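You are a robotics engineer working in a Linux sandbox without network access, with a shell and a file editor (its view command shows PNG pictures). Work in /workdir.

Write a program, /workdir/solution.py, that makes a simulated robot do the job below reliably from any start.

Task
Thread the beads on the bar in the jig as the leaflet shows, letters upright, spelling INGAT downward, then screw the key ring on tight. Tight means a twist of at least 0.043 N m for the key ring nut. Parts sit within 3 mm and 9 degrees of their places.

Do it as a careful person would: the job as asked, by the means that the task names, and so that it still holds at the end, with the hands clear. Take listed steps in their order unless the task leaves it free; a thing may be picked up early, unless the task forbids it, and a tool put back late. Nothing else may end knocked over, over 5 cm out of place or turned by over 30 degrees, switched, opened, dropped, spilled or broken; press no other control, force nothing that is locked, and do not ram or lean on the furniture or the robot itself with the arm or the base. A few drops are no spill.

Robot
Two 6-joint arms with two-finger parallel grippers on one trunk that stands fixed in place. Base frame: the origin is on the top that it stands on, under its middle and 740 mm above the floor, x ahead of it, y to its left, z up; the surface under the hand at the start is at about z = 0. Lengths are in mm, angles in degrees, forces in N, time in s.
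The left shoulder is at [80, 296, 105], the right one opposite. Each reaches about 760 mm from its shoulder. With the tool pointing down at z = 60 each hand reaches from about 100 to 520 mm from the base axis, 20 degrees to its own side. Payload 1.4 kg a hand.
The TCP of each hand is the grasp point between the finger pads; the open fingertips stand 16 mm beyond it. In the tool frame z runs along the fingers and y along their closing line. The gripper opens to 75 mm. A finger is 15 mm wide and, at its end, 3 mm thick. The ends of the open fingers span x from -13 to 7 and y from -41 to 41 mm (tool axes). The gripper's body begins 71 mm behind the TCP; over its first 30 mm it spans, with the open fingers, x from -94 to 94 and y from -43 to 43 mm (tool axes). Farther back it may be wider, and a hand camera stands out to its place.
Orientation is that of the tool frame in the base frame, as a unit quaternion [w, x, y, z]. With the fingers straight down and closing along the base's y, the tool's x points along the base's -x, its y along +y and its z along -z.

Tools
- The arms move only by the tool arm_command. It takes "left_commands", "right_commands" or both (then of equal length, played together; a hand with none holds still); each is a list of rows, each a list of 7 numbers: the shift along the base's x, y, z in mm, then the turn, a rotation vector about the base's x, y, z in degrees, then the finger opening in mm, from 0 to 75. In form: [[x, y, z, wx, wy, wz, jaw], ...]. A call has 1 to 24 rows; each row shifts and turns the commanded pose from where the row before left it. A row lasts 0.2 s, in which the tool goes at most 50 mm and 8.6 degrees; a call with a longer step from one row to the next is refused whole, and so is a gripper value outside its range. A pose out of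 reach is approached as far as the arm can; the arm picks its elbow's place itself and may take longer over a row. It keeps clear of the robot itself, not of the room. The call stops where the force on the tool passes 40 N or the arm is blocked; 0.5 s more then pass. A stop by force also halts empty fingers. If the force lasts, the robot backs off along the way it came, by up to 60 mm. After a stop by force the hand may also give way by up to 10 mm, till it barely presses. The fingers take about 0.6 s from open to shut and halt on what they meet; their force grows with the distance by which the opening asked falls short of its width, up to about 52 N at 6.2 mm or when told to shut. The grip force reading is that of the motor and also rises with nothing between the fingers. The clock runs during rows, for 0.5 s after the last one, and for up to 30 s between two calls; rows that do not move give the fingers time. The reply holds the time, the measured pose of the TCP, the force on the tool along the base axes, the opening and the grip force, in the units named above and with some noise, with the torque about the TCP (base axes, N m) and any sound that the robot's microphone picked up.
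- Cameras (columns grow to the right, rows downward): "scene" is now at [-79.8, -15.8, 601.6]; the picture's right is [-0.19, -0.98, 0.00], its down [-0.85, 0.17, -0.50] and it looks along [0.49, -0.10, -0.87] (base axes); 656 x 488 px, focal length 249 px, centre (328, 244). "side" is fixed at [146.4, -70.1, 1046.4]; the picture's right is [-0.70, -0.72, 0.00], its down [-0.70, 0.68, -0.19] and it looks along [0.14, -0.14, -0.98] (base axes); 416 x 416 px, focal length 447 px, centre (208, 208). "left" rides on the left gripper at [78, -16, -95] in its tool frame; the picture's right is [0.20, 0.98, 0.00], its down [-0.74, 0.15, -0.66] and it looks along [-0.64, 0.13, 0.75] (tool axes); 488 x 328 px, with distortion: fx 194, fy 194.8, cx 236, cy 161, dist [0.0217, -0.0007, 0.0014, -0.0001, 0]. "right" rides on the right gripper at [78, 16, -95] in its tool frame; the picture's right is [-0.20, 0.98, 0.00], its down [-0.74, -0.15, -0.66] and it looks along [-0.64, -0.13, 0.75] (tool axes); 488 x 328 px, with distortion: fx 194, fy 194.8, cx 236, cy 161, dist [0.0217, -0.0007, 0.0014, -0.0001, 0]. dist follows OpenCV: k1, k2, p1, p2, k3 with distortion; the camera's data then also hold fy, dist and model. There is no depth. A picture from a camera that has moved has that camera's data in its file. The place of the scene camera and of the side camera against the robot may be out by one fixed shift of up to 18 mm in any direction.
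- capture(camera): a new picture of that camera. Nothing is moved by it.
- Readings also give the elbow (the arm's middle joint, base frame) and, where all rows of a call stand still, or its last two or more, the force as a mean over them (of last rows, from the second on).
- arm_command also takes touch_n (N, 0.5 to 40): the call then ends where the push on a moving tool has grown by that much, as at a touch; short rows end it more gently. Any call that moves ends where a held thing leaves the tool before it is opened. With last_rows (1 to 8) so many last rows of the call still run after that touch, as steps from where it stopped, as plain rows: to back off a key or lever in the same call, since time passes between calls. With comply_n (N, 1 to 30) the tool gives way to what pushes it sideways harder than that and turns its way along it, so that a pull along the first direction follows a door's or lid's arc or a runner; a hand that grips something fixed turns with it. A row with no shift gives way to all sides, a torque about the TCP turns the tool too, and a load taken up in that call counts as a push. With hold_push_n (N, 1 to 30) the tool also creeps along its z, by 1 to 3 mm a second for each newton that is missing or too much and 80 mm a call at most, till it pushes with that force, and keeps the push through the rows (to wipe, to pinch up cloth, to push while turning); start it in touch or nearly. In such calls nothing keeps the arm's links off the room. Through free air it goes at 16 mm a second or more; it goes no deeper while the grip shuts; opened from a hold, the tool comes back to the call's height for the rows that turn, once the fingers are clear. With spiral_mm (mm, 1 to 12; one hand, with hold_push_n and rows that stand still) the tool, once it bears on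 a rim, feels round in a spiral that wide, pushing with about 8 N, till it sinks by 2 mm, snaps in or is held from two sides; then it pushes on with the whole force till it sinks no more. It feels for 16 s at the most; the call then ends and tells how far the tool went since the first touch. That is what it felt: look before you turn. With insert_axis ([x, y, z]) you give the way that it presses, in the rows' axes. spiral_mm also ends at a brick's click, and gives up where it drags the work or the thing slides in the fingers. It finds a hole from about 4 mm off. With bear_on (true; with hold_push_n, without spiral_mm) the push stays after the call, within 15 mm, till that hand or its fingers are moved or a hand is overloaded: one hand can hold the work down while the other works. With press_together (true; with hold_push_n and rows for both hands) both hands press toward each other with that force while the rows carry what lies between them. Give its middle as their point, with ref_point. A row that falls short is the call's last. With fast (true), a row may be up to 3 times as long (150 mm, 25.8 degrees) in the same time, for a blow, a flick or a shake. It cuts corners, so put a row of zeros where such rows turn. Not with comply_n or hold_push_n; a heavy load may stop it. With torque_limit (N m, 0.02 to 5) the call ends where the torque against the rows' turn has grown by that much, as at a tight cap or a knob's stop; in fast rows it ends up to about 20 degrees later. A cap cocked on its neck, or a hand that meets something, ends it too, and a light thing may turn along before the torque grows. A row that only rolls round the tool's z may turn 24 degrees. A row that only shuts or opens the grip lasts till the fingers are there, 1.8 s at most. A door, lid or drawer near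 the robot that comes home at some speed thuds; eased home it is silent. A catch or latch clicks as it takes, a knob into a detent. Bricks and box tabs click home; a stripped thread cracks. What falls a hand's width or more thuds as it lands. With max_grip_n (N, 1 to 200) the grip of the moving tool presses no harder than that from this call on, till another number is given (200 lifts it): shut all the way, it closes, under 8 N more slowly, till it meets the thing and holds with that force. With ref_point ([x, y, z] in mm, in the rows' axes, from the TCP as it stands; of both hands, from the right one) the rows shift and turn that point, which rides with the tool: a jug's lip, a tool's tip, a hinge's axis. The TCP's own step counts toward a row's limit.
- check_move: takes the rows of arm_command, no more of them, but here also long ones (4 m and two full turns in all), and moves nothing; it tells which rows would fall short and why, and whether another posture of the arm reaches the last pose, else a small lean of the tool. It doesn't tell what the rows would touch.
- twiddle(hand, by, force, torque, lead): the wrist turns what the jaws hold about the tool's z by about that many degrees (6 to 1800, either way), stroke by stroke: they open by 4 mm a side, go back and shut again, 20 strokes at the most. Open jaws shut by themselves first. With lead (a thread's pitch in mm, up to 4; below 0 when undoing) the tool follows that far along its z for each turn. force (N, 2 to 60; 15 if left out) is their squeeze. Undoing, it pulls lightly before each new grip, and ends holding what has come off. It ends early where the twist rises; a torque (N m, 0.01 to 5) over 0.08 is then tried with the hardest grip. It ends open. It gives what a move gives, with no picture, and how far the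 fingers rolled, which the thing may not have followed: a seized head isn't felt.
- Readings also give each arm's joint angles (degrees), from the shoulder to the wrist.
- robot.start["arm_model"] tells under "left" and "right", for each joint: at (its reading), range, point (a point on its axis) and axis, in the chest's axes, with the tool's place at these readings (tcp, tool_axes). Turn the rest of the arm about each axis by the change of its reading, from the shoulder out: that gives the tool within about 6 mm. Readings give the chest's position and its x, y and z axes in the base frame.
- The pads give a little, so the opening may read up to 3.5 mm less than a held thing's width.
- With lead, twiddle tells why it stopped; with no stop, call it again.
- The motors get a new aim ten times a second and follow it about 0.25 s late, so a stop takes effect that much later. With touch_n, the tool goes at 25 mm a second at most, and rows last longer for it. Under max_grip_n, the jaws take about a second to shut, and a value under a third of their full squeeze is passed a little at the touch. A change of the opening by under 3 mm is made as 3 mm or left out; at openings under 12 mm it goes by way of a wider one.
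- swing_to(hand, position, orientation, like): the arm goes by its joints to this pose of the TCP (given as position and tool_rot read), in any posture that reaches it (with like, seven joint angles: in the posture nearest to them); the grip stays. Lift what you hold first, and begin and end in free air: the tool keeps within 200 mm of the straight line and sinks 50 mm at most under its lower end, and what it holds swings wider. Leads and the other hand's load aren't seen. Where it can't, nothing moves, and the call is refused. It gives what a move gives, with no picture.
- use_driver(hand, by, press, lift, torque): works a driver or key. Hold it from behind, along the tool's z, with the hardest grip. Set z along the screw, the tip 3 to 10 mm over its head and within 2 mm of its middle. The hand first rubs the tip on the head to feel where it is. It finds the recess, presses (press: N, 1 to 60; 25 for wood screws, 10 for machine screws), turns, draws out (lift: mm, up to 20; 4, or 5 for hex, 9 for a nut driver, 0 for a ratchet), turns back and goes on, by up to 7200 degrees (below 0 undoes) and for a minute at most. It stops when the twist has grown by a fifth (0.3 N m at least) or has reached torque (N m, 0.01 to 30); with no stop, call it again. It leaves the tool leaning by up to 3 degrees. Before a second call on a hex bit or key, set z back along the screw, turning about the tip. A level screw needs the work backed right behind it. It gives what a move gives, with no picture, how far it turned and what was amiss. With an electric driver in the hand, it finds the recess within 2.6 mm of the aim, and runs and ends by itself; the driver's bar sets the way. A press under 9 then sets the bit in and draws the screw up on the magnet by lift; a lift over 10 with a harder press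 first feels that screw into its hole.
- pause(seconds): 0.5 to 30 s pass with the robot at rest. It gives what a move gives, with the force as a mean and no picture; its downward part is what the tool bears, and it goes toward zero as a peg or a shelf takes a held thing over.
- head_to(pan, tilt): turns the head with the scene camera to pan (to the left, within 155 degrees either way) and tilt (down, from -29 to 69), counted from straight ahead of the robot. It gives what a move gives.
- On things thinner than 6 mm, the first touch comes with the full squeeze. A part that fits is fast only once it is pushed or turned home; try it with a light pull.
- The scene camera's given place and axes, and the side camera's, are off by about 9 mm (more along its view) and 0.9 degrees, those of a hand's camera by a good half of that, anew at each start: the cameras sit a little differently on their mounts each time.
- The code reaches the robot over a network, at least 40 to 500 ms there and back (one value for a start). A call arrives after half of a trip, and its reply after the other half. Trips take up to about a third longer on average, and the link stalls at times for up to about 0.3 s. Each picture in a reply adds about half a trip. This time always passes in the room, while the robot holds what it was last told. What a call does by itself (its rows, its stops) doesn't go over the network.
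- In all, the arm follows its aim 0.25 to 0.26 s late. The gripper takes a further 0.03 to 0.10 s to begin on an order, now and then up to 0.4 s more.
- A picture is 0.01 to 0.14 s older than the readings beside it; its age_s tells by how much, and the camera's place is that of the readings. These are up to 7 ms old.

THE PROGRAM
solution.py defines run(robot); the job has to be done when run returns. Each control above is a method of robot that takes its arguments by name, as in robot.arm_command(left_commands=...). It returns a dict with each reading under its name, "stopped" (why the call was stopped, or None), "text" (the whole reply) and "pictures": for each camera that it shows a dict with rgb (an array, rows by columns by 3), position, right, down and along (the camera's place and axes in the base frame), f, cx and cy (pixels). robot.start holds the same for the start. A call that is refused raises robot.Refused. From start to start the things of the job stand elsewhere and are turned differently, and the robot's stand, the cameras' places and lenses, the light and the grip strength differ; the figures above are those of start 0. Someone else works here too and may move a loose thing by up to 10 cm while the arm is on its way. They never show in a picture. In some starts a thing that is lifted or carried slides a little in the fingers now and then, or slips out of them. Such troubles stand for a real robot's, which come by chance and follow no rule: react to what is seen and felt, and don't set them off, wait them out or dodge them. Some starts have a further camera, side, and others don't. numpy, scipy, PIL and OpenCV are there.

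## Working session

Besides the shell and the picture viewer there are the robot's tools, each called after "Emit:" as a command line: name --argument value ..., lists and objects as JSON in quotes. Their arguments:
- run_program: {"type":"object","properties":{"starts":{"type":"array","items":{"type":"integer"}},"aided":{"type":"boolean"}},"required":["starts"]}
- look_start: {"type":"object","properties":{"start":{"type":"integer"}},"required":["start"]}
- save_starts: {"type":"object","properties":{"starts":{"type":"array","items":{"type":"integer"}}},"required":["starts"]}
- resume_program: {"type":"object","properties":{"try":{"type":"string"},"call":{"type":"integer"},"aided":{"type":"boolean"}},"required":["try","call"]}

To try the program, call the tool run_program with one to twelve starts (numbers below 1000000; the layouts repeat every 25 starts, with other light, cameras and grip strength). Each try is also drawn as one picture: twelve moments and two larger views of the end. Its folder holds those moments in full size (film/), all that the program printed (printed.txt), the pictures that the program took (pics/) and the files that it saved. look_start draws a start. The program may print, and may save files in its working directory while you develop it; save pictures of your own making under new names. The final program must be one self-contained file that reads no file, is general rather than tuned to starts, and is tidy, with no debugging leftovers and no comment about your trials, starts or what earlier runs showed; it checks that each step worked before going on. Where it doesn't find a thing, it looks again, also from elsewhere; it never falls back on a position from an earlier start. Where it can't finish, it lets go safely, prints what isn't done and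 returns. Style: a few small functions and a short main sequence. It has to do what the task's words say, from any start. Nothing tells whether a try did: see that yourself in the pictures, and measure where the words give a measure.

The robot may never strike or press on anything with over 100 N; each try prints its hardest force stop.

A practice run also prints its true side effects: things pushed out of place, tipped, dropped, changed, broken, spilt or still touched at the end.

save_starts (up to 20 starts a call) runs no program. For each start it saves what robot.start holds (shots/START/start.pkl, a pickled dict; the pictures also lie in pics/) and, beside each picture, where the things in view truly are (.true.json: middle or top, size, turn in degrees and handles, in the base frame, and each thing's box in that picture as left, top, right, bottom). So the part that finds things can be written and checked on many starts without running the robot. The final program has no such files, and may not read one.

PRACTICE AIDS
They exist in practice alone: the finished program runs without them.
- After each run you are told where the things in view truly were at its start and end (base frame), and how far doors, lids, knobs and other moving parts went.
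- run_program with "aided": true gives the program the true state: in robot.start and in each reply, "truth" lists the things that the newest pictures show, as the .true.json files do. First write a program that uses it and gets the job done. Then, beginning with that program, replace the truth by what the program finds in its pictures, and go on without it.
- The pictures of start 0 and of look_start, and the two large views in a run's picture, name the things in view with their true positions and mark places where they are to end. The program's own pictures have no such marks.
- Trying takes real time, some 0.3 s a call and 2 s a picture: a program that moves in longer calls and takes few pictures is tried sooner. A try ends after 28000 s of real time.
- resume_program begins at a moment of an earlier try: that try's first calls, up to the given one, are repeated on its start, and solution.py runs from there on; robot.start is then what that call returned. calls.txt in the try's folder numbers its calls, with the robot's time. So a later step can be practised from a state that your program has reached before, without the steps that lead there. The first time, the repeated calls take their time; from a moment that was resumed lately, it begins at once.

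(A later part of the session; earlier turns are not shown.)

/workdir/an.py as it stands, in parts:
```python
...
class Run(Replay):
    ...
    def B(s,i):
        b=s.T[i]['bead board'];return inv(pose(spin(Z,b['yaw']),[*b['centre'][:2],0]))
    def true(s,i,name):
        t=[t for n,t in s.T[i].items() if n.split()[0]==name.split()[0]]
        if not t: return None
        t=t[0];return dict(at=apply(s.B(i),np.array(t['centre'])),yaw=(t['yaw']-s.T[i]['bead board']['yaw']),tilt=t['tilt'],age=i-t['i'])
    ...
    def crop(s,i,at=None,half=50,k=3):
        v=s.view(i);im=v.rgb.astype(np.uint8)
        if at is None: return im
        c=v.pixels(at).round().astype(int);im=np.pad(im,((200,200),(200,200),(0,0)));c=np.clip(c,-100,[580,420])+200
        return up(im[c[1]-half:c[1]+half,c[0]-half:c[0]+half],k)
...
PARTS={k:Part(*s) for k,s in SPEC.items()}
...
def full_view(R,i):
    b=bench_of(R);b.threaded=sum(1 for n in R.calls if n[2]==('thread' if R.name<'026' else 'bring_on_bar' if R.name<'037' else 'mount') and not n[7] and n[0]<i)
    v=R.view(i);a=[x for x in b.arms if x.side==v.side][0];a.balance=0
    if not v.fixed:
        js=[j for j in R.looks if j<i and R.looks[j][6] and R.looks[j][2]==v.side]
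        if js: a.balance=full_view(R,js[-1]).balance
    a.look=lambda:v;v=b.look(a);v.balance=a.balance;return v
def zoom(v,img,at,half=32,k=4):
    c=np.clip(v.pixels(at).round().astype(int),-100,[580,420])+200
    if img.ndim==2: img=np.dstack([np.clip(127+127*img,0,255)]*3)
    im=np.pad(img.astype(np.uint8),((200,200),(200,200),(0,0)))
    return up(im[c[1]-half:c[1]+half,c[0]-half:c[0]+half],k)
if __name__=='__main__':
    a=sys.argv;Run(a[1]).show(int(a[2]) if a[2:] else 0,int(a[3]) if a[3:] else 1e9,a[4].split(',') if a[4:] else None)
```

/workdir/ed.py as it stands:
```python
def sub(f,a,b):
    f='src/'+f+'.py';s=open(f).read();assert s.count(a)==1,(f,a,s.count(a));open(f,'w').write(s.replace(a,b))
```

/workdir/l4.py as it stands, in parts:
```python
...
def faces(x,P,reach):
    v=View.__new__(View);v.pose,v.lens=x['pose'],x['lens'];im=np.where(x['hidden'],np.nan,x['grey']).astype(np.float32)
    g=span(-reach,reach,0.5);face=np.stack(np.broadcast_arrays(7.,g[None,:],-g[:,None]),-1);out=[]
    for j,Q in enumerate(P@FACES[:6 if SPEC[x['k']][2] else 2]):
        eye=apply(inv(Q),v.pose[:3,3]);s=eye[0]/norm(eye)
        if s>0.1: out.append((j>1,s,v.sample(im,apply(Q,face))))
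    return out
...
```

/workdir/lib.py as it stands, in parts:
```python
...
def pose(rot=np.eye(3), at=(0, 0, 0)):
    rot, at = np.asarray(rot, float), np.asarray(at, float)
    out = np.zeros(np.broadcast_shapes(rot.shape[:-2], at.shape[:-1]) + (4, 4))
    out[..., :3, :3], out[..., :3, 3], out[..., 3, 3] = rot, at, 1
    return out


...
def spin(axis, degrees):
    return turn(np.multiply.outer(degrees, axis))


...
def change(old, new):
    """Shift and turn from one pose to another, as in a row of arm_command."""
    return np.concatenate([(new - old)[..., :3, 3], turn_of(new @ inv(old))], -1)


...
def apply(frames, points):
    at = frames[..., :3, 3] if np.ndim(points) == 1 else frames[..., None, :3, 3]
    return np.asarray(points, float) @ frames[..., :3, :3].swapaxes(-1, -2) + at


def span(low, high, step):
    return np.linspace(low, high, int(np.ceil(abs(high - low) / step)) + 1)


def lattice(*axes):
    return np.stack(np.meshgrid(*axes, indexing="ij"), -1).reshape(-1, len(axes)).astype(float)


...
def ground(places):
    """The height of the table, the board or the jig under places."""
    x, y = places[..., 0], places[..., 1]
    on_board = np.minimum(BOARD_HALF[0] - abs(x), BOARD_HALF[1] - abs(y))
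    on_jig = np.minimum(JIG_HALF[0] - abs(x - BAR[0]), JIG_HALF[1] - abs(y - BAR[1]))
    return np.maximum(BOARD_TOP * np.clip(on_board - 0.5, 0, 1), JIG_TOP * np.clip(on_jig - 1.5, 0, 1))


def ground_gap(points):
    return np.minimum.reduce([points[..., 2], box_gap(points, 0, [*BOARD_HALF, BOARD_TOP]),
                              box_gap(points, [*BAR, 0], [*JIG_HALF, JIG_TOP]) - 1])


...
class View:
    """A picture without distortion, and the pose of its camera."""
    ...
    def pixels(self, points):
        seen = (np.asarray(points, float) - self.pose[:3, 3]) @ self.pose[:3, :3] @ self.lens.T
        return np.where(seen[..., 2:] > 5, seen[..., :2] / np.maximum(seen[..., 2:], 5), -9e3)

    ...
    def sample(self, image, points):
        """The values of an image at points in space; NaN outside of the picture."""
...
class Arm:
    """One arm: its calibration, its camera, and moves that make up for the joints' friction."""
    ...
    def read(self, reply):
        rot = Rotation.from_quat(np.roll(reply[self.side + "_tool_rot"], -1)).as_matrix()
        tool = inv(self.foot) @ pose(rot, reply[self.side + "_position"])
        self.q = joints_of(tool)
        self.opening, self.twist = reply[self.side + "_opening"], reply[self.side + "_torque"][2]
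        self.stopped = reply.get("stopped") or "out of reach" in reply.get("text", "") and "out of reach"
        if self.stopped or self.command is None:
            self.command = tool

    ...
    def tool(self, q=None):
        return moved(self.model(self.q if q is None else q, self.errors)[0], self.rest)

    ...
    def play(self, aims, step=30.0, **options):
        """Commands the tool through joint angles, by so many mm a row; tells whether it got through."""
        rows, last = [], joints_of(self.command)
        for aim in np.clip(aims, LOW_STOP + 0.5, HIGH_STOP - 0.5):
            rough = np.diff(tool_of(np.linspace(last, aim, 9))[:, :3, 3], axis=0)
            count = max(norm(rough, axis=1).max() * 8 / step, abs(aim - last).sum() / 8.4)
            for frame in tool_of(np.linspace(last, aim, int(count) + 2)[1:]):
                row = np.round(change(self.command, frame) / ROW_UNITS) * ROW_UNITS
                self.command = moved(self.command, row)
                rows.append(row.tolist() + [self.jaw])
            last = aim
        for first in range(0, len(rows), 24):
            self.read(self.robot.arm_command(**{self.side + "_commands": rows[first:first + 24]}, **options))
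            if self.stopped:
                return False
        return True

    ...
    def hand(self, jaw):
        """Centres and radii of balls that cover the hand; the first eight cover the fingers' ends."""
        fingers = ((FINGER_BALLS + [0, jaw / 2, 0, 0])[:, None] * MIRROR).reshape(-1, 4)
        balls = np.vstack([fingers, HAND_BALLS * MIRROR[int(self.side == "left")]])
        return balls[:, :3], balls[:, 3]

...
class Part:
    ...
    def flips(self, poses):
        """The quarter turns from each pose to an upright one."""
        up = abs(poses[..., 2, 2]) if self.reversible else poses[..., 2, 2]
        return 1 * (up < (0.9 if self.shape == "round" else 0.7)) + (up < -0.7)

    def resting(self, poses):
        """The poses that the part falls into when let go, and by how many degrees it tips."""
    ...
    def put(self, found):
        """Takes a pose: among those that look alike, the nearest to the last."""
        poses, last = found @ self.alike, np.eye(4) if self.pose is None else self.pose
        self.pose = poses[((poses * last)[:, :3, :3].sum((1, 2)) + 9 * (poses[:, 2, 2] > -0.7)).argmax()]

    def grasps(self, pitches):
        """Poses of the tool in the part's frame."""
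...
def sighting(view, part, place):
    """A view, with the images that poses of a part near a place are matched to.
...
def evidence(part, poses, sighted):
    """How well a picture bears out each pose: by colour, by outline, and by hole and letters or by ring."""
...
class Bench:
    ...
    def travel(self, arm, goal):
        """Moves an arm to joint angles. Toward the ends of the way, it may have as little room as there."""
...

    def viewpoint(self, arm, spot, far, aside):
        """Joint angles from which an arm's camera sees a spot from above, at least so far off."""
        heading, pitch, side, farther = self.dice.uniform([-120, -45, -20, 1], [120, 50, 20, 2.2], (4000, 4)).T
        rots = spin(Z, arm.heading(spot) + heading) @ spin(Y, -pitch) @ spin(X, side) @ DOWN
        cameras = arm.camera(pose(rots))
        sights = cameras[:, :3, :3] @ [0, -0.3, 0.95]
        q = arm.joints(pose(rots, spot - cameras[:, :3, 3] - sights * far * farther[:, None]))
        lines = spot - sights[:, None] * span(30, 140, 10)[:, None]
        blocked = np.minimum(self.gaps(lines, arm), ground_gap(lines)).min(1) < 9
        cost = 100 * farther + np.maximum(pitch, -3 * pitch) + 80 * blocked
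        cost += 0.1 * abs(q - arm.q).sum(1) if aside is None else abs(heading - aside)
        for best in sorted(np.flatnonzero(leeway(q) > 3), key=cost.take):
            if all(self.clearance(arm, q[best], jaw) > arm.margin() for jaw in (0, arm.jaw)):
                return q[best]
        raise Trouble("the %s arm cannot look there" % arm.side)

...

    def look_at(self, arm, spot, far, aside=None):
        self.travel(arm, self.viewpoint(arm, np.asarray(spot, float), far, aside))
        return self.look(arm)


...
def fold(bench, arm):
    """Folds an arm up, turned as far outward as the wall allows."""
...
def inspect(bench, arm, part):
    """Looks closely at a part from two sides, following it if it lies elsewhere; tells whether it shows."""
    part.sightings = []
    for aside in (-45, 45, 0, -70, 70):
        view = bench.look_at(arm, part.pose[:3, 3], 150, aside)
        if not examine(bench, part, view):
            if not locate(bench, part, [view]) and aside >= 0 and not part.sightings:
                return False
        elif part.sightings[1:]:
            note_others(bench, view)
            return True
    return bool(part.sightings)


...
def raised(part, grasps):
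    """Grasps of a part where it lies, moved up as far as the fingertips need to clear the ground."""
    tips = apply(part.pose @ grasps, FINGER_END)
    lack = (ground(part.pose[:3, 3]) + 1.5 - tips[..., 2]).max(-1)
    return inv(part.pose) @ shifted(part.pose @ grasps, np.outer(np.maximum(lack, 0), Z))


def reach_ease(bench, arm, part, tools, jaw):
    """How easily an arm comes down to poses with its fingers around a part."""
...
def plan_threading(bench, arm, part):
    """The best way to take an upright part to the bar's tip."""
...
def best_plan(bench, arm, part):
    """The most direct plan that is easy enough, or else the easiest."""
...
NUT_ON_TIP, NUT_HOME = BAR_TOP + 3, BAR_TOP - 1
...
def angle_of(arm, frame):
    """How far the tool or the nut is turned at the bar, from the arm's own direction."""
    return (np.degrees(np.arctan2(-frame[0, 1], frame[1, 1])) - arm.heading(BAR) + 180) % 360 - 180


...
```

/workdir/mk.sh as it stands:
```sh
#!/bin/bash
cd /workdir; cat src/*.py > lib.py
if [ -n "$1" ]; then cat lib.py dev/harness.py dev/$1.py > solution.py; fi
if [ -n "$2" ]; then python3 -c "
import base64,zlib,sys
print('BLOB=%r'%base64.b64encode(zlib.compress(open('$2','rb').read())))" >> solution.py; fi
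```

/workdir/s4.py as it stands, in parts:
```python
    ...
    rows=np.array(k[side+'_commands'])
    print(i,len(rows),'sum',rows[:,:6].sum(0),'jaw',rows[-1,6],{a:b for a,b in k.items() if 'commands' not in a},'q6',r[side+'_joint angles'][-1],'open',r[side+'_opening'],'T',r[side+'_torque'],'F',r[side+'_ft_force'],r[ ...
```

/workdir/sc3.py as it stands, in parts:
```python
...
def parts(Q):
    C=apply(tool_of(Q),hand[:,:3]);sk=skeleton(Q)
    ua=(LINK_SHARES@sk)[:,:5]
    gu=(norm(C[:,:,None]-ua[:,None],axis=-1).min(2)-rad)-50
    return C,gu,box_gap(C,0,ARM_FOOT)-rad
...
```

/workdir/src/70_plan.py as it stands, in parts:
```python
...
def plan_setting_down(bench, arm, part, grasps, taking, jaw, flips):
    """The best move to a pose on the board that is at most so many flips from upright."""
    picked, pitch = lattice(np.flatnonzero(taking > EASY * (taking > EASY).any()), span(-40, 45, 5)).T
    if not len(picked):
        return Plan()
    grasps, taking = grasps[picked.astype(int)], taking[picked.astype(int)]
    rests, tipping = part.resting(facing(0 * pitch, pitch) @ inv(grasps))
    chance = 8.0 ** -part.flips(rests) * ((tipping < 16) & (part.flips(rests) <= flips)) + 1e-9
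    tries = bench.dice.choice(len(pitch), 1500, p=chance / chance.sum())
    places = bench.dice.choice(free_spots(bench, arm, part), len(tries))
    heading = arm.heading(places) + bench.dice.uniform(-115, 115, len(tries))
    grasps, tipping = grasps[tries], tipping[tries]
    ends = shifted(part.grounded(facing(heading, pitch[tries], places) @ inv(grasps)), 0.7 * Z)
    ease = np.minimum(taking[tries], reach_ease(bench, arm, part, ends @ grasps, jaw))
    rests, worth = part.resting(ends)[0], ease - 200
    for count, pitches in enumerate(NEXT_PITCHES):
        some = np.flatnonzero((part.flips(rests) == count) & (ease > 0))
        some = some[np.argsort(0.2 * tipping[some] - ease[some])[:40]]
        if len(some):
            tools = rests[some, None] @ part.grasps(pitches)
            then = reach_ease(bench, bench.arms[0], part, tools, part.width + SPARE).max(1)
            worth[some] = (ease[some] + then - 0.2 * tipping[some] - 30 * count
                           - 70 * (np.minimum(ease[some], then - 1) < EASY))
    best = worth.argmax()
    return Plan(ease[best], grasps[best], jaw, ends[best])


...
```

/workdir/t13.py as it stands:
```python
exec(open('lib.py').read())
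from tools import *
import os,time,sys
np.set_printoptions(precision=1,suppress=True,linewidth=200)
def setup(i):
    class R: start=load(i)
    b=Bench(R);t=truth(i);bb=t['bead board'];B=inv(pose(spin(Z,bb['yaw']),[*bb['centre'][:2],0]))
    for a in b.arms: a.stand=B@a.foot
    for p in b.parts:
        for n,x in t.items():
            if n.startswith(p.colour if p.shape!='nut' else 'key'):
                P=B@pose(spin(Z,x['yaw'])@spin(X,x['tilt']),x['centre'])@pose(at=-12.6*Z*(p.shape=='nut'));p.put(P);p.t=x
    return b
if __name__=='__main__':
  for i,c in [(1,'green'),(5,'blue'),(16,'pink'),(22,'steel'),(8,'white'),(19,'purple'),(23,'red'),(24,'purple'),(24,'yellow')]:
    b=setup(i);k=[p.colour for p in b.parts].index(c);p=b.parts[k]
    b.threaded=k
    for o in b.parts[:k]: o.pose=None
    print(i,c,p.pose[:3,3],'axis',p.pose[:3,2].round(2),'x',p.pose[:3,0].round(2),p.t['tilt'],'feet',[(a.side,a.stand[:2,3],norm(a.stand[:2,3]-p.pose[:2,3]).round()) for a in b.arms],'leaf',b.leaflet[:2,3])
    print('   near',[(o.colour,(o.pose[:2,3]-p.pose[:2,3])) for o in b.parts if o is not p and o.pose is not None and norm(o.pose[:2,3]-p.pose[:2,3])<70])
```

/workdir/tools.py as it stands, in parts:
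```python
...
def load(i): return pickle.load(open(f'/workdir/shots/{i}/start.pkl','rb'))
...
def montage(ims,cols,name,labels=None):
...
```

```bash
cd /workdir && export OMP_NUM_THREADS=1; cat > t30.py <<'E'
from an import *
R=Run(sys.argv[1]);lo,hi=int(sys.argv[2]),int(sys.argv[3])
for n in R.calls:
    if n[2]=='take' and n[3]==lo:
        arm0,part,plan=n[4][1:4];goal=part['pose']@plan[1];end=n[5][1]['tool']
        print('goal',goal[:3,3],'z',goal[:3,2].round(2)*100,'y',goal[:3,1]*100);print('start-goal',change(goal,arm0['tool']),'end-goal',change(goal,end),'q',n[5][1]['q'])
        side=arm0['side'];a=Arm.__new__(Arm);a.side=side;c,r=a.hand(plan[2]);P=apply(goal,c)
        print('ball gaps',(ground_gap(P)-r)[:16]);print(P[:8].T)
for i in range(lo-1,hi+1):
    n,k,r=R.log[i]
    print(i,n,r.get(side+'_position'),r.get(side+'_ft_force'),np.sum(k.get(side+'_commands',[[0]*7]),0)[:6],R.T[i]['bead board']['centre'])
montage([R.crop(i) for i in R.looks if lo-3<=i<=hi+6][:3],3,'m')
E
python3 t30.py 044_start141 186 198;python3 t30.py 044_start139 57 63; python3 t30.py 044_start139 85 90;python3 t30.py 044_start141 186 198 >/dev/null
```

```text
goal [ 22.6 -63.8  25.5] z [-22.  73. -64.] y [-95.9 -28.3  -0. ]
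start-goal [-0.9 -2.5  9.5  0.2  0.5  1.7] end-goal [0.2 5.3 8.8 1.9 0.1 1.2] q [-64.2 -23.2 155.6  -1.6 -28.1 -25.7]
ball gaps [ 3.3  3.2  7.4 -0.8  8.7  7.4  8.7  0.  16.1 15.3 18.4 11.4 26.4 26.4 35.3 29.7]
[[  6.6  34.4   5.4  33.2   7.7  37.4   5.5  35.2]
 [-60.9 -52.7 -56.9 -48.7 -68.  -59.2 -60.6 -51.8]
 [ 14.8  14.8  19.7  19.7  22.7  22.7  31.8  31.8]]
185 arm_command [235.0, 76.0, 47.0] [-4.9, 5.7, 5.4] [ -0.7  -0.8 -31.7  -0.1   0.2   2. ] [304.0, 57.0, 15.0]
186 capture None None [0 0 0 0 0 0] [304.0, 57.0, 15.0]
187 arm_command [238.3, 69.8, 47.2] [-4.9, 5.2, 6.5] [-0.2  0.  -8.2  1.1  0.2  0.1] [309.0, 52.0, 15.0]
188 arm_command [239.3, 70.5, 47.1] [-5.3, 4.2, 7.8] [ 0.1  0.1  0.6 -1.3 -0.4 -1.3] [309.0, 52.0, 15.0]
189 arm_command [239.4, 70.5, 46.9] [-4.3, 4.9, 7.2] [ 0.   0.  -0.1  0.7  0.   0. ] [309.0, 52.0, 15.0]
190 arm_command [239.4, 70.3, 46.9] [-5.0, 6.2, 7.9] [ 0.   0.  -0.1 -0.1  0.   0.2] [309.0, 52.0, 15.0]
191 arm_command [239.4, 70.4, 47.0] [-6.6, 6.1, 7.9] [ 0.  -0.1  0.   0.1 -0.1 -0.1] [309.0, 52.0, 15.0]
192 arm_command [239.4, 70.2, 46.9] [-5.1, 6.4, 7.9] [-0.   0.   0.   0.   0.2  0.2] [309.0, 52.0, 15.0]
193 arm_command [239.4, 70.2, 47.1] [-4.2, 5.2, 7.6] [-0.   0.  -0.1  0.1  0.1  0.1] [309.0, 51.0, 15.0]
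194 arm_command [239.4, 70.0, 47.1] [-5.9, 5.6, 8.1] [0.1 0.  0.  0.2 0.2 0.1] [309.0, 51.0, 15.0]
195 arm_command [239.4, 70.3, 47.1] [-3.1, 3.3, 5.3] [-0.3  0.3  0.4 -1.2 -1.  -0.7] [309.0, 51.0, 15.0]
196 arm_command [239.5, 70.2, 46.9] [-6.0, 5.2, 7.5] [ 0.1 -0.2 -0.2  0.5  0.2  0.2] [309.0, 51.0, 15.0]
197 arm_command [239.6, 70.2, 47.0] [-4.8, 4.8, 7.4] [ 0.1  0.  -0.1  0.2  0.3  0.1] [309.0, 51.0, 15.0]
198 arm_command [239.7, 70.0, 46.9] [-5.7, 5.1, 8.6] [ 0.  -0.1  0.   0.3  0.1  0.1] [309.0, 51.0, 15.0]
goal [-102.  -129.1   20. ] z [  9.  15. -98.] y [-87.1  49.1   0. ]
start-goal [-0.8  0.3  8.6  0.1  0.3 -0.6] end-goal [-0.7  0.1  4.1  0.3  0.1 -0. ] q [ 46.  -19.7 143.6  47.7   4.7  29.5]
ball gaps [ 3.6  3.6 -1.   4.7  6.5 11.7  5.7 11.4 17.  23.6 18.6 20.7 32.4 39.6 36.2 36.5]
[[-115.2  -90.  -112.1  -86.8 -116.3  -89.3 -110.5  -83.5]
 [-123.1 -137.4 -117.5 -131.8 -122.9 -138.1 -112.6 -127.9]
 [   7.1    7.1    8.2    8.2   17.7   17.7   19.7   19.7]]
56 arm_command [169.2, -175.3, 26.8] [-1.0, -0.4, 0.5] [ -1.1   0.2 -31.4   0.1   0.2  -0.3] [332.0, -156.0, 15.0]
57 capture None None [0 0 0 0 0 0] [332.0, -156.0, 15.0]
58 arm_command [169.2, -175.7, 22.5] [-0.1, -1.5, 6.3] [-0.1  0.2 -8.2 -0.   0.1  0.5] [332.0, -156.0, 15.0]
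59 arm_command [169.3, -175.6, 22.6] [0.0, -1.4, 9.3] [ 0.2  0.   0.  -0.7  0.5 -0.2] [332.0, -156.0, 15.0]
60 arm_command [169.2, -175.6, 22.5] [-0.9, -0.7, 8.9] [ 0.   0.   0.   0.5 -0.6 -0. ] [332.0, -156.0, 15.0]
61 arm_command [169.4, -175.8, 22.5] [-1.2, -0.4, 7.4] [ 0.   0.  -0.1  0.3 -0.2 -0. ] [332.0, -156.0, 15.0]
62 arm_command [169.6, -175.5, 22.6] [-1.8, -1.7, 9.2] [-0.1  0.   0.1 -0.6  0.9  0.4] [332.0, -156.0, 15.0]
63 arm_command [169.4, -175.8, 22.6] [-0.3, 0.1, 7.2] [ 0.1  0.  -0.1  0.2 -0.6 -0.2] [332.0, -156.0, 15.0]
goal [ -98.4 -123.5   19.1] z [-17. -30. -94.] y [-87.2  48.9   0. ]
start-goal [ 1.1 -0.4  7.6  0.   0.1  2.2] end-goal [-1.  -3.4  3.2 -1.2  0.6  0. ] q [ 36.2  11.3 124.7  65.   -7.4  18.2]
ball gaps [ 4.6  5.  -0.8  2.8  4.4 11.9 -0.2  4.3 14.6 18.5  8.8  8.8 28.7 29.5 19.8 19.8]
[[-114.8  -89.5 -111.8  -86.5 -113.2  -86.2 -107.7  -80.6]
 [-123.  -137.2 -117.7 -131.9 -118.2 -133.3 -108.4 -123.5]
 [   8.5    8.5    6.3    6.3   17.9   17.9   13.8   13.8]]
84 arm_command [173.1, -176.2, 27.1] [-0.3, -1.0, -0.2] [ -0.5   0.3 -32.1   0.2   0.    2.8] [332.0, -155.0, 15.0]
85 capture None None [0 0 0 0 0 0] [332.0, -155.0, 15.0]
86 arm_command [172.9, -175.5, 24.4] [2.4, -0.6, 4.5] [-0.6  0.  -7.8 -0.6 -0.3 -1.3] [332.0, -155.0, 15.0]
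87 arm_command [171.7, -175.9, 24.1] [1.7, -0.2, 4.5] [ 0.   0.1 -0.1  0.3 -0.4 -0.3] [332.0, -155.0, 15.0]
88 arm_command [171.6, -175.7, 24.2] [1.1, -1.1, 4.3] [ 0.1  0.   0.1 -0.6  0.8 -0.1] [332.0, -155.0, 15.0]
89 arm_command [171.5, -176.2, 23.9] [0.6, 0.3, 4.4] [ 0.   0.   0.   0.4 -0.4  0.2] [332.0, -155.0, 15.0]
90 arm_command [171.5, -176.0, 24.0] [2.3, 0.4, 4.3] [ 0.   0.   0.1 -0.5  0.7 -0.2] [332.0, -155.0, 15.0]
```

View /workdir/tmp/m.png

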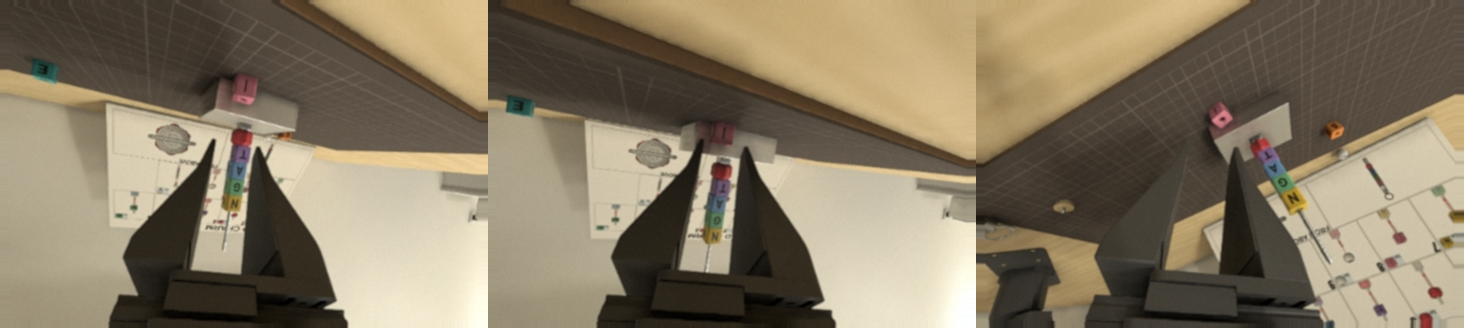

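```bash
cd /workdir && export OMP_NUM_THREADS=1; cat > t31.py <<'E'
from an import *
import glob
tot=0;rows=[]
for d in sorted(glob.glob('runs/0[34]*')):
    if d[5:8]<'035' or not os.path.exists(d+'/log.pkl'): continue
    R=Run(d[5:])
    for c in R.calls:
        if c[2]=='examine' and c[6]:
            p=c[5][1];k=p['name'].split()[0]
            if k in('purple','blue','green','yellow','pink'):
                t=R.true(c[0],k);tilt=np.degrees(np.arccos(np.clip(p['pose'][2,2],-1,1)));tot+=1
                if k in('yellow','pink'): bad=abs(abs(tilt-90)-abs(t['tilt']-90))>30
                else: bad=abs(tilt-t['tilt'])>30
                if bad or t['tilt']>30: rows.append((d[5:],c[0],k,round(tilt),t['tilt'],t['at'].round().tolist(),bad))
print(tot,'tumbled',sum(r[4]>30 for r in rows),'bad',sum(r[-1] for r in rows))
for r in rows:
    if r[-1]: print(r)
pickle.dump(rows,open('tmp/flips.pkl','wb'))
E
python3 t31.py
```

```text
839 tumbled 83 bad 34
('036_start114', 52, 'purple', 180, 0, [-101.0, -128.0, 7.0], np.True_)
('036_start114', 54, 'purple', 180, 0, [-101.0, -128.0, 7.0], np.True_)
('036_start114', 56, 'purple', 180, 0, [-101.0, -128.0, 7.0], np.True_)
('036_start114', 72, 'purple', 180, 0, [-100.0, -129.0, 7.0], np.True_)
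('036_start114', 75, 'purple', 180, 0, [-100.0, -129.0, 7.0], np.True_)
('036_start114', 77, 'purple', 180, 0, [-100.0, -129.0, 7.0], np.True_)
('036_start114', 79, 'purple', 180, 0, [-100.0, -129.0, 7.0], np.True_)
('036_start114', 95, 'purple', 180, 0, [-100.0, -129.0, 7.0], np.True_)
('036_start114', 98, 'purple', 180, 0, [-100.0, -129.0, 7.0], np.True_)
('036_start114', 101, 'purple', 180, 0, [-100.0, -129.0, 7.0], np.True_)
('039_start116', 190, 'green', 0, 180, [-76.0, 37.0, 15.0], np.True_)
('039_start116', 192, 'green', 0, 180, [-76.0, 37.0, 15.0], np.True_)
('040_start125', 177, 'yellow', 45, 0, [142.0, 114.0, 15.0], np.True_)
('040_start131', 52, 'purple', 180, 0, [-289.0, 77.0, 7.0], np.True_)
('040_start131', 78, 'purple', 180, 0, [-289.0, 77.0, 7.0], np.True_)
('040_start131', 204, 'green', 0, 34, [-118.0, 122.0, 11.0], np.True_)
('040_start131', 212, 'green', 0, 34, [-118.0, 122.0, 11.0], np.True_)
('040_start131', 217, 'green', 0, 34, [-118.0, 122.0, 11.0], np.True_)
('040_start131', 221, 'green', 0, 34, [-118.0, 122.0, 11.0], np.True_)
('040_start131', 225, 'green', 90, 34, [-118.0, 122.0, 11.0], np.True_)
('040_start131', 228, 'green', 90, 34, [-118.0, 122.0, 11.0], np.True_)
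('040_start131', 236, 'green', 0, 34, [-118.0, 122.0, 11.0], np.True_)
('040_start131', 239, 'green', 0, 34, [-118.0, 122.0, 11.0], np.True_)
('040_start131', 242, 'green', 0, 34, [-118.0, 122.0, 11.0], np.True_)
('040_start131', 244, 'green', 0, 34, [-118.0, 122.0, 11.0], np.True_)
('040_start131', 263, 'green', 0, 33, [-118.0, 122.0, 11.0], np.True_)
('040_start131', 270, 'green', 0, 33, [-118.0, 122.0, 11.0], np.True_)
('040_start131', 274, 'green', 90, 33, [-118.0, 122.0, 11.0], np.True_)
('040_start131', 279, 'green', 0, 33, [-118.0, 122.0, 11.0], np.True_)
('044_start139', 80, 'purple', 180, 0, [-100.0, -129.0, 7.0], np.True_)
('044_start139', 83, 'purple', 180, 0, [-100.0, -129.0, 7.0], np.True_)
('044_start139', 85, 'purple', 180, 0, [-100.0, -129.0, 7.0], np.True_)
('044_start139', 131, 'purple', 180, 0, [-100.0, -129.0, 7.0], np.True_)
('044_start139', 139, 'purple', 180, 0, [-100.0, -129.0, 7.0], np.True_)
```

```bash
cd /workdir && export OMP_NUM_THREADS=1; cat > t32.py <<'E'
# dataset of the views before each take of T, A, G with the true up/down
from an import *
import glob
out=[]
for d in sorted(glob.glob('runs/0[34]*')):
    if d[5:8]<'036' or not os.path.exists(d+'/log.pkl'): continue
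    R=Run(d[5:]);ex=[c for c in R.calls if c[2]=='examine' and c[6]]
    for c in R.calls:
        if c[2]=='take' and c[4][2]['name'].split()[0] in('purple','blue','green'):
            p=c[4][2];k=p['name'].split()[0];t=R.true(c[3],k);P=p['pose']
            if 20<t['tilt']<160 or abs(P[2,2])<0.9: continue
            if (P[2,2]>0)!=(t['tilt']<90): P=P@pose(spin(X,180))
            views=[]
            for e in [e for e in ex if e[0]<=c[3] and e[4][1]['name']==p['name']][-4:]:
                if norm(e[5][1]['pose'][:3,3]-P[:3,3])<3:
                    v=full_view(R,e[0]);c0=np.clip(v.pixels(P[:3,3]).astype(int)-50,0,None)
                    cut=lambda a:a[c0[1]:c0[1]+100,c0[0]:c0[0]+100].copy()
                    w={n:cut(getattr(v,n)) for n in'rgb grey hidden clutter jig board table tint colours'.split()};L=v.lens.copy();L[:2,2]-=c0
                    views.append(dict(w,lens=L,pose=v.pose,fixed=v.fixed))
            out.append((d[5:],c[3],k,t['tilt'],P,views))
pickle.dump(out,open('tmp/updown.pkl','wb'));print(len(out))
E
time python3 t32.py; cat > t33.py <<'E'
from an import *
D=pickle.load(open('tmp/updown.pkl','rb'))
def mk(d): v=View.__new__(View);v.__dict__.update(d);return v
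def margins(leg):
    rows=[]
    for run,i,k,tilt,P,views in D:
        part=PARTS[k];two=np.array([P,P@pose(spin(X,180))]);m=[]
        for d in views:
            v=mk(d);s=sighting(v,part,P[:3,3]);e=evidence(part,two,s).sum(0);l=[leg(part,x,v) for x in two]
            m.append((e[0]-e[1],l[0]-l[1]))
        rows.append((run,i,k,tilt,np.array(m)))
    return rows
def report(rows,n=8):
    for k in('purple','blue','green'):
        S=np.array([r[4].sum(0) for r in rows if r[2]==k]);print(k,len(S),'ev',np.percentile(S[:,0],[0,5,25,50]).round(2).tolist(),'leg',np.percentile(S[:,1],[0,5,25,50]).round(2).tolist(),'sum',np.percentile(S.sum(1),[0,5,25,50]).round(2).tolist())
    for r in sorted(rows,key=lambda r:r[4].sum())[:n]: print(r[:4],r[4].T.round(2).tolist())
if __name__=='__main__': report(margins(legibility))
E
python3 t33.py
```

```text
115
purple 43 ev [0.01, 0.06, 0.35, 0.42] leg [0.03, 0.16, 0.49, 0.74] sum [0.04, 0.25, 0.88, 1.19]
blue 35 ev [0.42, 0.52, 0.78, 0.93] leg [1.32, 1.53, 1.75, 1.98] sum [1.95, 2.26, 2.49, 2.89]
green 37 ev [0.08, 0.11, 0.16, 0.21] leg [0.02, 0.17, 0.37, 0.47] sum [0.14, 0.28, 0.56, 0.67]
('036_start114', 79, 'purple', 0) [[0.02, -0.01, 0.0, 0.0], [0.05, 0.01, -0.0, -0.02]]
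('044_start139', 85, 'purple', 0) [[-0.01, 0.01, 0.01, 0.01], [0.01, 0.0, 0.01, -0.0]]
('043_start150', 112, 'green', 0) [[0.03, 0.04, 0.02, 0.03], [-0.03, 0.02, 0.04, -0.01]]
('044_start139', 154, 'purple', 0) [[0.05, 0.0, 0.0, 0.02], [0.15, 0.01, -0.01, 0.01]]
('040_start125', 115, 'green', 0) [[0.03, 0.08, 0.02, 0.02], [0.02, 0.09, 0.02, -0.03]]
('044_start141', 127, 'green', 0) [[0.02, 0.01, 0.04, 0.03], [-0.04, -0.02, 0.12, 0.12]]
('039_start116', 250, 'green', 0) [[0.03, 0.02, 0.02, 0.05], [0.0, -0.03, 0.04, 0.16]]
('038_start116', 126, 'green', 0) [[0.02, 0.0, 0.03, 0.04], [-0.03, 0.01, 0.07, 0.18]]
real	0m58.755s
user	0m55.609s
sys	0m5.776s
```

```bash
cd /workdir && export OMP_NUM_THREADS=1; cat > t34.py <<'E'
from t33 import *
ims=[];avg={}
for k in('purple','blue','green'):
    part=PARTS[k];acc=[];T=part.faces[2][1]
    for run,i,kk,tilt,P,views in D:
        if kk!=k: continue
        for d in views:
            v=mk(d)
            for frame,image in part.faces[2:]:
                eye=apply(inv(P@frame),v.pose[:3,3])
                if eye[0]/norm(eye)>0.7 and norm(eye)<135:
                    g=lattice([7],*[span(-8,8,0.1)]*2)*[1,1,-1]
                    p=np.nan_to_num(v.sample(v.grey,apply(P@frame,g))).reshape(161,161).T
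                    m=cv2.matchTemplate(-p[20:141,20:141],image[40:121,40:121],cv2.TM_CCOEFF_NORMED);y,x=np.unravel_index(m.argmax(),m.shape)
                    p=np.roll(p,(20-y,20-x),(0,1));c=p[35:126,35:126]
                    if m.max()>0.6: acc.append((np.percentile(c,90)-p)/(np.percentile(c,90)-np.percentile(c,3)))
    a=np.mean(acc,0);avg[k]=a;print(k,len(acc))
    ims+=[cv2.resize(np.dstack([np.clip(255-255*x,0,255)]*3).astype(np.uint8),(240,240)) for x in(a,T)]
montage(ims,6,'m');pickle.dump(avg,open('tmp/avgletters.pkl','wb'))
E
python3 t34.py
```

```text
purple 9
blue 6
green 4
```

View /workdir/tmp/m.png

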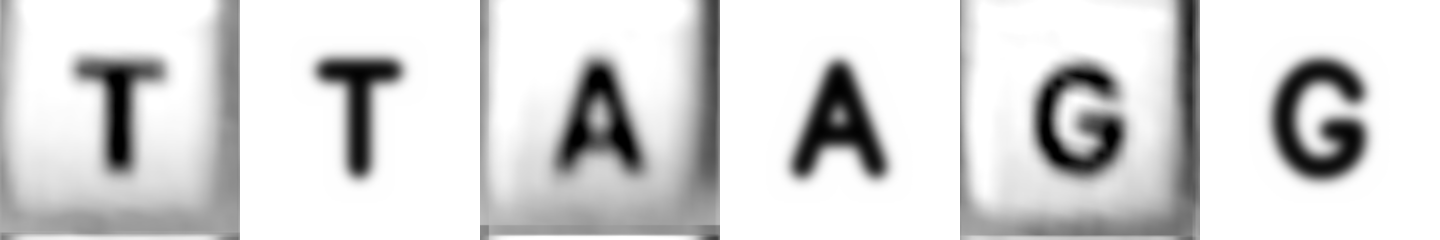

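```bash
cd /workdir && export OMP_NUM_THREADS=1; python3 - <<'E'
from ed import sub
sub('55_sight','''    """How well a part's hole and letters show in a pose, on the faces that the camera sees squarely."""''',
'''    """How well a part's hole and letters show in a pose, on the faces that the camera sees squarely and whole."""''')
sub('55_sight',"""        if squarely > 0 and not np.isnan(patch).any():
""","""        line = apply(found @ frame, 7 * X + np.outer(span(2, 30, 2), eye / norm(eye)))
        if squarely > 0 and (line[:, 2] - ground(line)).min() > 4 and not np.isnan(patch).any():
""")
sub('60_bench',"""        below[..., :8] = 4 * below[..., :8] + 8 if but else below[..., :8] - 15
""","""        tips = below[..., :8]
        below[..., :8] = np.maximum(4 * tips - 1, 0.8 * tips + 2.2) if but else tips - 15
""")
sub('85_screw',"""    height, resisted = NUT_ON_TIP, False
    for _ in range(30):""","""    height, resisted = NUT_ON_TIP, 0
    for _ in range(30):""")
sub('85_screw',"""        if resists and resisted:
            return True
        ring, resisted = angle_of(arm, arm.tool()), resists
""","""        ring, resisted = angle_of(arm, arm.tool()), (resisted + 1) * resists
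        if resisted > (1 if height < NUT_HOME + 1 else 4):
            return True
""")
sub('85_screw','''    Each grip follows the ring's angle, since the ring has to stay flat between the fingers.
''','''    Each grip follows the ring's angle, since the ring has to stay flat between the fingers.
    Before the nut is all the way down, it has to resist more often to count as tight.
''')
E
./mk.sh full; python3 lint.py; python3 t33.py; cat t12.py; time python3 t12.py 2>&1 | tail -30 | cut -c1-220
```

```text
once: []
attrs never read set()
undefined {'trouble'}
1559 lines; >120: [] >110: 16
blank runs []
purple 43 ev [0.01, 0.06, 0.35, 0.42] leg [0.03, 0.16, 0.49, 0.74] sum [0.04, 0.25, 0.88, 1.19]
blue 35 ev [0.42, 0.52, 0.78, 0.93] leg [1.32, 1.53, 1.75, 1.98] sum [1.95, 2.26, 2.49, 2.89]
green 37 ev [0.08, 0.11, 0.16, 0.21] leg [0.02, 0.17, 0.37, 0.47] sum [0.14, 0.28, 0.56, 0.67]
('036_start114', 79, 'purple', 0) [[0.02, -0.01, 0.0, 0.0], [0.05, 0.01, -0.0, -0.02]]
('044_start139', 85, 'purple', 0) [[-0.01, 0.01, 0.01, 0.01], [0.01, 0.0, 0.01, -0.0]]
('043_start150', 112, 'green', 0) [[0.03, 0.04, 0.02, 0.03], [-0.03, 0.02, 0.04, -0.01]]
('044_start139', 154, 'purple', 0) [[0.05, 0.0, 0.0, 0.02], [0.15, 0.01, -0.01, 0.01]]
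('040_start125', 115, 'green', 0) [[0.03, 0.08, 0.02, 0.02], [0.02, 0.09, 0.02, -0.03]]
('044_start141', 127, 'green', 0) [[0.02, 0.01, 0.04, 0.03], [-0.04, -0.02, 0.12, 0.12]]
('039_start116', 250, 'green', 0) [[0.03, 0.02, 0.02, 0.05], [0.0, -0.03, 0.04, 0.16]]
('038_start116', 126, 'green', 0) [[0.02, 0.0, 0.03, 0.04], [-0.03, 0.01, 0.07, 0.18]]
from t13 import *
for i in sorted(map(int,os.listdir('shots'))):
    if i in(25,26) or (sys.argv[1:] and str(i) not in sys.argv[1:]): continue
    b=setup(i);a1=b.arms[1];a1.send=lambda path,**k:(setattr(a1,"q",path[-1]),True)[1];fold(b,a1)
    out=[];t0=time.time();near=[]
    for k,p in enumerate(b.parts[:8]):
        b.threaded=k
        if p.pose is None: continue
        near.append([norm(a.stand[:2,3]-p.pose[:2,3]) for a in b.arms])
        seq=''
        for step in range(5):
            try: P=best_plan(b,b.arms[0],p)
            except Trouble: seq+='FAIL%s'%np.round(near[-1]);break
            if P.threads: seq+=f'T{P.ease:.0f}';break
            seq+=f"M{'p' if abs(P.jaw-p.width-SPARE)>1e-6 else ''}{P.ease:.0f} ";p.put(p.resting(P.end)[0])
        if not(seq[0]=='T' and float(seq[1:])>=2): out.append(f'{p.colour}:{seq}')
        p.pose=None
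    near=np.array(near);print(i,near.min(0).round(),near[:,0].max().round(),' | '.join(out),round(time.time()-t0,1))
0 [144. 370.] 456.0 green:M6 T8 | white:M8 T8 | steel:M8 M8 T5 1.6
1 [216. 258.] 510.0 green:Mp8 T8 | white:M3 M8 M8 M8 M8  | steel:M7 T5 1.9
2 [229. 303.] 477.0 purple:Mp8 M7 T8 | steel:M8 M7 T5 1.9
3 [257. 170.] 496.0 steel:Mp8 M7 T5 0.8
4 [241. 336.] 458.0 blue:Mp8 T8 | steel:M7 T5 1.2
5 [247. 359.] 630.0 blue:Mp8 M8 T8 | steel:M8 M8 T5 1.2
6 [126. 294.] 479.0 purple:Mp8 T8 | green:Mp7 T8 | pink:Mp7 T8 | steel:M7 T5 2.5
7 [303. 308.] 541.0 steel:M8 T5 0.4
8 [244. 344.] 439.0 blue:M8 T8 0.5
9 [204. 394.] 483.0 steel:M8 T5 0.5
10 [229. 315.] 379.0 steel:M7 T5 0.4
12 [177. 349.] 540.0 red:M8 T8 | purple:M7 T8 | steel:M8 M7 T5 1.3
13 [218. 338.] 497.0 steel:M8 M8 T5 0.7
14 [167. 456.] 453.0 purple:Mp8 T8 | green:M8 M8 T8 | steel:M8 M7 T5 2.2
15 [282. 290.] 517.0 steel:M3 M8 T5 0.7
16 [291. 212.] 505.0 pink:Mp7 T8 | steel:Mp8 M8 T5 1.5
17 [167. 423.] 373.0 steel:Mp8 M8 T5 1.3
19 [219. 330.] 456.0 steel:M8 M8 T5 0.6
20 [254. 289.] 524.0 pink:M5 M8 T8 | steel:M8 T5 0.7
21 [225. 394.] 532.0 steel:M8 T5 0.4
22 [179. 286.] 444.0 steel:Mp8 M8 T5 0.8
23 [230. 280.] 509.0 red:M4 T8 | purple:M8 M8 T8 | yellow:M2 M7 T8 | steel:M8 M8 T5 1.8
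24 [162. 522.] 395.0 purple:M5 T8 | green:M6 T8 | yellow:M8 T8 | steel:M8 T5 1.1
36 [309. 296.] 522.0 steel:M7 T5 0.4
real	0m56.950s
user	0m57.600s
sys	0m1.060s
```

```bash
cd /workdir && export OMP_NUM_THREADS=1; cat t13.py | head -30; cat > t35.py <<'E'
from t13 import *
b=setup(1);a1=b.arms[1];a1.send=lambda path,**k:(setattr(a1,"q",path[-1]),True)[1];fold(b,a1)
for p in b.parts[:6]: p.pose=None
b.threaded=6;p=b.parts[6];P0=p.pose.copy()
for rep in range(4):
  p.pose=P0.copy();print(p.pose[:3,3],p.pose[:3,2].round(2))
  for step in range(6):
    P=best_plan(b,b.arms[0],p)
    if P.threads: print('T');break
    p.put(p.resting(P.end)[0]);print('  ',round(P.ease,1),p.pose[:3,3],(p.pose[:3,2]*100).round(),p.pose[2,2],plan_threading(b,b.arms[0],p).ease)
E
python3 t35.py; cat > t36.py <<'E'
from t33 import *
ims=[]
for run,i,k,tilt,P,views in D:
    if (run,i) in(('044_start139',85),('043_start150',112)):
        for d in views: ims.append(cv2.resize(zoom(mk(d),d['rgb'],P[:3,3],25,1),(150,150),interpolation=cv2.INTER_CUBIC))
montage(ims,8,'m')
E
python3 t36.py
```

```text
exec(open('lib.py').read())
from tools import *
import os,time,sys
np.set_printoptions(precision=1,suppress=True,linewidth=200)
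def setup(i):
    class R: start=load(i)
    b=Bench(R);t=truth(i);bb=t['bead board'];B=inv(pose(spin(Z,bb['yaw']),[*bb['centre'][:2],0]))
    for a in b.arms: a.stand=B@a.foot
    for p in b.parts:
        for n,x in t.items():
            if n.startswith(p.colour if p.shape!='nut' else 'key'):
                P=B@pose(spin(Z,x['yaw'])@spin(X,x['tilt']),x['centre'])@pose(at=-12.6*Z*(p.shape=='nut'));p.put(P);p.t=x
    return b
if __name__=='__main__':
  for i,c in [(1,'green'),(5,'blue'),(16,'pink'),(22,'steel'),(8,'white'),(19,'purple'),(23,'red'),(24,'purple'),(24,'yellow')]:
    b=setup(i);k=[p.colour for p in b.parts].index(c);p=b.parts[k]
    b.threaded=k
    for o in b.parts[:k]: o.pose=None
    print(i,c,p.pose[:3,3],'axis',p.pose[:3,2].round(2),'x',p.pose[:3,0].round(2),p.t['tilt'],'feet',[(a.side,a.stand[:2,3],norm(a.stand[:2,3]-p.pose[:2,3]).round()) for a in b.arms],'leaf',b.leaflet[:2,3])
    print('   near',[(o.colour,(o.pose[:2,3]-p.pose[:2,3])) for o in b.parts if o is not p and o.pose is not None and norm(o.pose[:2,3]-p.pose[:2,3])<70])
[ -20.5 -129.4    8. ] [-0.5  0.8  0.2]
   2.9 [-139.3  -51.3   16.5] [-87. -49.   0.] 1.0941202705539827e-17 -inf
   8.0 [120. -68.  15.] [  0.   0. 100.] 0.9999999999999998 8.0
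T
[ -20.5 -129.4    8. ] [-0.5  0.8  0.2]
   2.9 [-220.7  -84.6   16.5] [-89. -46.  -0.] -1.0833887371946546e-16 -inf
   7.8 [-140.  -17.   15.] [  0.   0. 100.] 0.9999999999999999 8.0
T
[ -20.5 -129.4    8. ] [-0.5  0.8  0.2]
   2.9 [-199.2  -85.2   16.5] [73. 69. -0.] -1.5931388573678567e-16 -inf
   8.0 [-140.  -51.   15.] [ -0.   0. 100.] 0.9999999999999998 7.999999999999997
T
[ -20.5 -129.4    8. ] [-0.5  0.8  0.2]
   2.9 [-199.2  -84.9   16.5] [48. 88. -0.] -1.4707961247140935e-16 -inf
   8.0 [-180.   -68.    16.4] [-13.  99.   0.] 2.63896325739028e-18 -inf
   8.0 [-200.   -51.    16.4] [92. 38.  0.] 2.2197225754605022e-16 -inf
   7.0 [-200.  -85.   15.] [  0.   0. 100.] 1.0000000000000002 7.999999999999998
T
```

View /workdir/tmp/m.png

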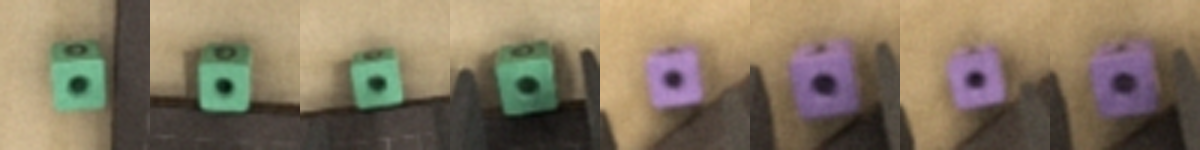

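```bash
cd /workdir && export OMP_NUM_THREADS=1; python3 - <<'E'
from ed import sub
sub('55_sight','''that the camera sees squarely and whole."""''','''that the camera sees squarely."""''')
sub('55_sight',"""        line = apply(found @ frame, 7 * X + np.outer(span(2, 30, 2), eye / norm(eye)))
        if squarely > 0 and (line[:, 2] - ground(line)).min() > 4 and not np.isnan(patch).any():
""","""        if squarely > 0 and not np.isnan(patch).any():
""")
sub('60_bench','''    def viewpoint(self, arm, spot, far, aside):
        """Joint angles from which an arm's camera sees a spot from above, at least so far off."""''','''    def viewpoint(self, arm, spot, far, aside, slant):
        """Joint angles from which an arm's camera sees a spot from above, at least so far off.

        If it can, the hand turns aside from the arm's direction and pitches by the given angles.
        """''')
sub('60_bench',"np.maximum(pitch, -3 * pitch) + 80","np.maximum(pitch - slant, 3 * (slant - pitch)) + 80")
sub('60_bench',"""    def look_at(self, arm, spot, far, aside=None):
        self.travel(arm, self.viewpoint(arm, np.asarray(spot, float), far, aside))""","""    def look_at(self, arm, spot, far, aside=None, slant=0):
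        self.travel(arm, self.viewpoint(arm, np.asarray(spot, float), far, aside, slant))""")
sub('65_find',"view = bench.look_at(arm, part.pose[:3, 3], 150, aside)","""view = bench.look_at(arm, part.pose[:3, 3], 150, aside, 18 if part.shape == "cube" else 0)""")
E
./mk.sh full; cat > t35.py <<'E'
from t13 import *
b=setup(1);a1=b.arms[1];a1.send=lambda path,**k:(setattr(a1,"q",path[-1]),True)[1];fold(b,a1)
for p in b.parts[:6]: p.pose=None
b.threaded=6;p=b.parts[6];P0=p.pose.copy();arm=b.arms[0];L=[]
for rep in range(12):
  p.pose=P0.copy()
  for step in range(8):
    if step and p.flips(p.pose):
        t=p.pose@p.grasps([-45,55]);then=reach_ease(b,arm,p,t,30)
        G=p.grasps(span(-175,180,5));pit=lattice(np.arange(0,360,15),span(-175,180,5))[:,1];tl=p.pose@G;ok=(abs(tl[:,2,1])<0.35)&(tl[:,2,2]<-0.4)
        tk=reach_ease(b,arm,p,p.pose@raised(p,G[ok]),30);info=(then.max().round(1),[-45,55][then.argmax()%2],np.unique(pit[ok][tk>2].round())[[0,-1]])
    P=best_plan(b,arm,p)
    if P.threads: break
    was=p.flips(p.pose);p.put(p.resting(P.end)[0])
    if step and was: print('ok ' if not p.flips(p.pose) else 'BAD',info)
  L.append(step)
print(L)
E
python3 t35.py
```

```text
ok  (np.float64(8.0), 55, array([-110.,  130.]))
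ok  (np.float64(4.9), 55, array([-125.,  135.]))
ok  (np.float64(8.0), 55, array([-130.,  140.]))
BAD (np.float64(-1.1), 55, array([-130.,  140.]))
BAD (np.float64(-16.2), 55, array([ 80., 140.]))
ok  (np.float64(8.0), 55, array([-125.,  120.]))
BAD (np.float64(-1.1), 55, array([-125.,  140.]))
BAD (np.float64(1.5), -45, array([-125.,  135.]))
ok  (np.float64(8.0), 55, array([-130.,  140.]))
ok  (np.float64(8.0), 55, array([-130.,  140.]))
BAD (np.float64(4.9), 55, array([-130.,  140.]))
ok  (np.float64(8.0), -45, array([-125.,  110.]))
BAD (np.float64(-2.2), 55, array([-125.,  135.]))
ok  (np.float64(5.0), 55, array([-115.,  135.]))
ok  (np.float64(8.0), 55, array([-130.,  135.]))
BAD (np.float64(-2.5), 55, array([-125.,  140.]))
BAD (np.float64(-17.4), 55, array([ 80., 140.]))
ok  (np.float64(6.1), 55, array([-130.,  140.]))
ok  (np.float64(-0.8), -45, array([-125.,  135.]))
ok  (np.float64(8.0), 55, array([-125.,  135.]))
[2, 2, 2, 4, 4, 2, 3, 3, 2, 4, 2, 2]
```

```bash
cd /workdir && export OMP_NUM_THREADS=1; sed -i 's/    if step and was: print.*/    pass/; s/range(12)/range(20)/' t35.py; for n in 1500 4000; do sed -i "s/bench.dice.choice(len(pitch), [0-9]*,/bench.dice.choice(len(pitch), $n,/" src/70_plan.py; ./mk.sh; /usr/bin/time -f "%es %MkB" python3 t35.py; done; sed -i 's/np.argsort(0.2 \* tipping\[some\] - ease\[some\])\[:40\]/np.argsort(0.2 * tipping[some] - ease[some])[:100]/' src/70_plan.py; ./mk.sh; /usr/bin/time -f "%es %MkB" python3 t35.py
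```

```text
bash: /usr/bin/time: No such file or directory
bash: /usr/bin/time: No such file or directory
bash: /usr/bin/time: No such file or directory
```

```bash
cd /workdir && export OMP_NUM_THREADS=1; echo "print(time.process_time(),__import__('resource').getrusage(0).ru_maxrss//1024)" >> t35.py; for c in "1500 40" "4000 40" "1500 120" "4000 120"; do set -- $c; sed -i "s/bench.dice.choice(len(pitch), [0-9]*,/bench.dice.choice(len(pitch), $1,/; s/ease\[some\])\[:[0-9]*\]/ease[some])[:$2]/" src/70_plan.py; ./mk.sh; echo $c; python3 t35.py; done
```

```text
1500 40
[2, 2, 2, 4, 4, 2, 3, 3, 2, 4, 2, 2, 2, 2, 2, 4, 3, 2, 2, 2]
18.40250475 214
4000 40
[2, 2, 2, 3, 2, 4, 2, 3, 2, 3, 2, 4, 6, 4, 4, 2, 2, 4, 7, 2]
44.01170238 292
1500 120
[2, 2, 2, 2, 2, 2, 2, 2, 2, 2, 2, 2, 2, 2, 2, 3, 4, 2, 2, 4]
21.789157976 340
4000 120
[2, 2, 2, 3, 2, 2, 3, 2, 2, 2, 2, 3, 2, 2, 6, 4, 4, 2, 2, 2]
48.879416024 358
```

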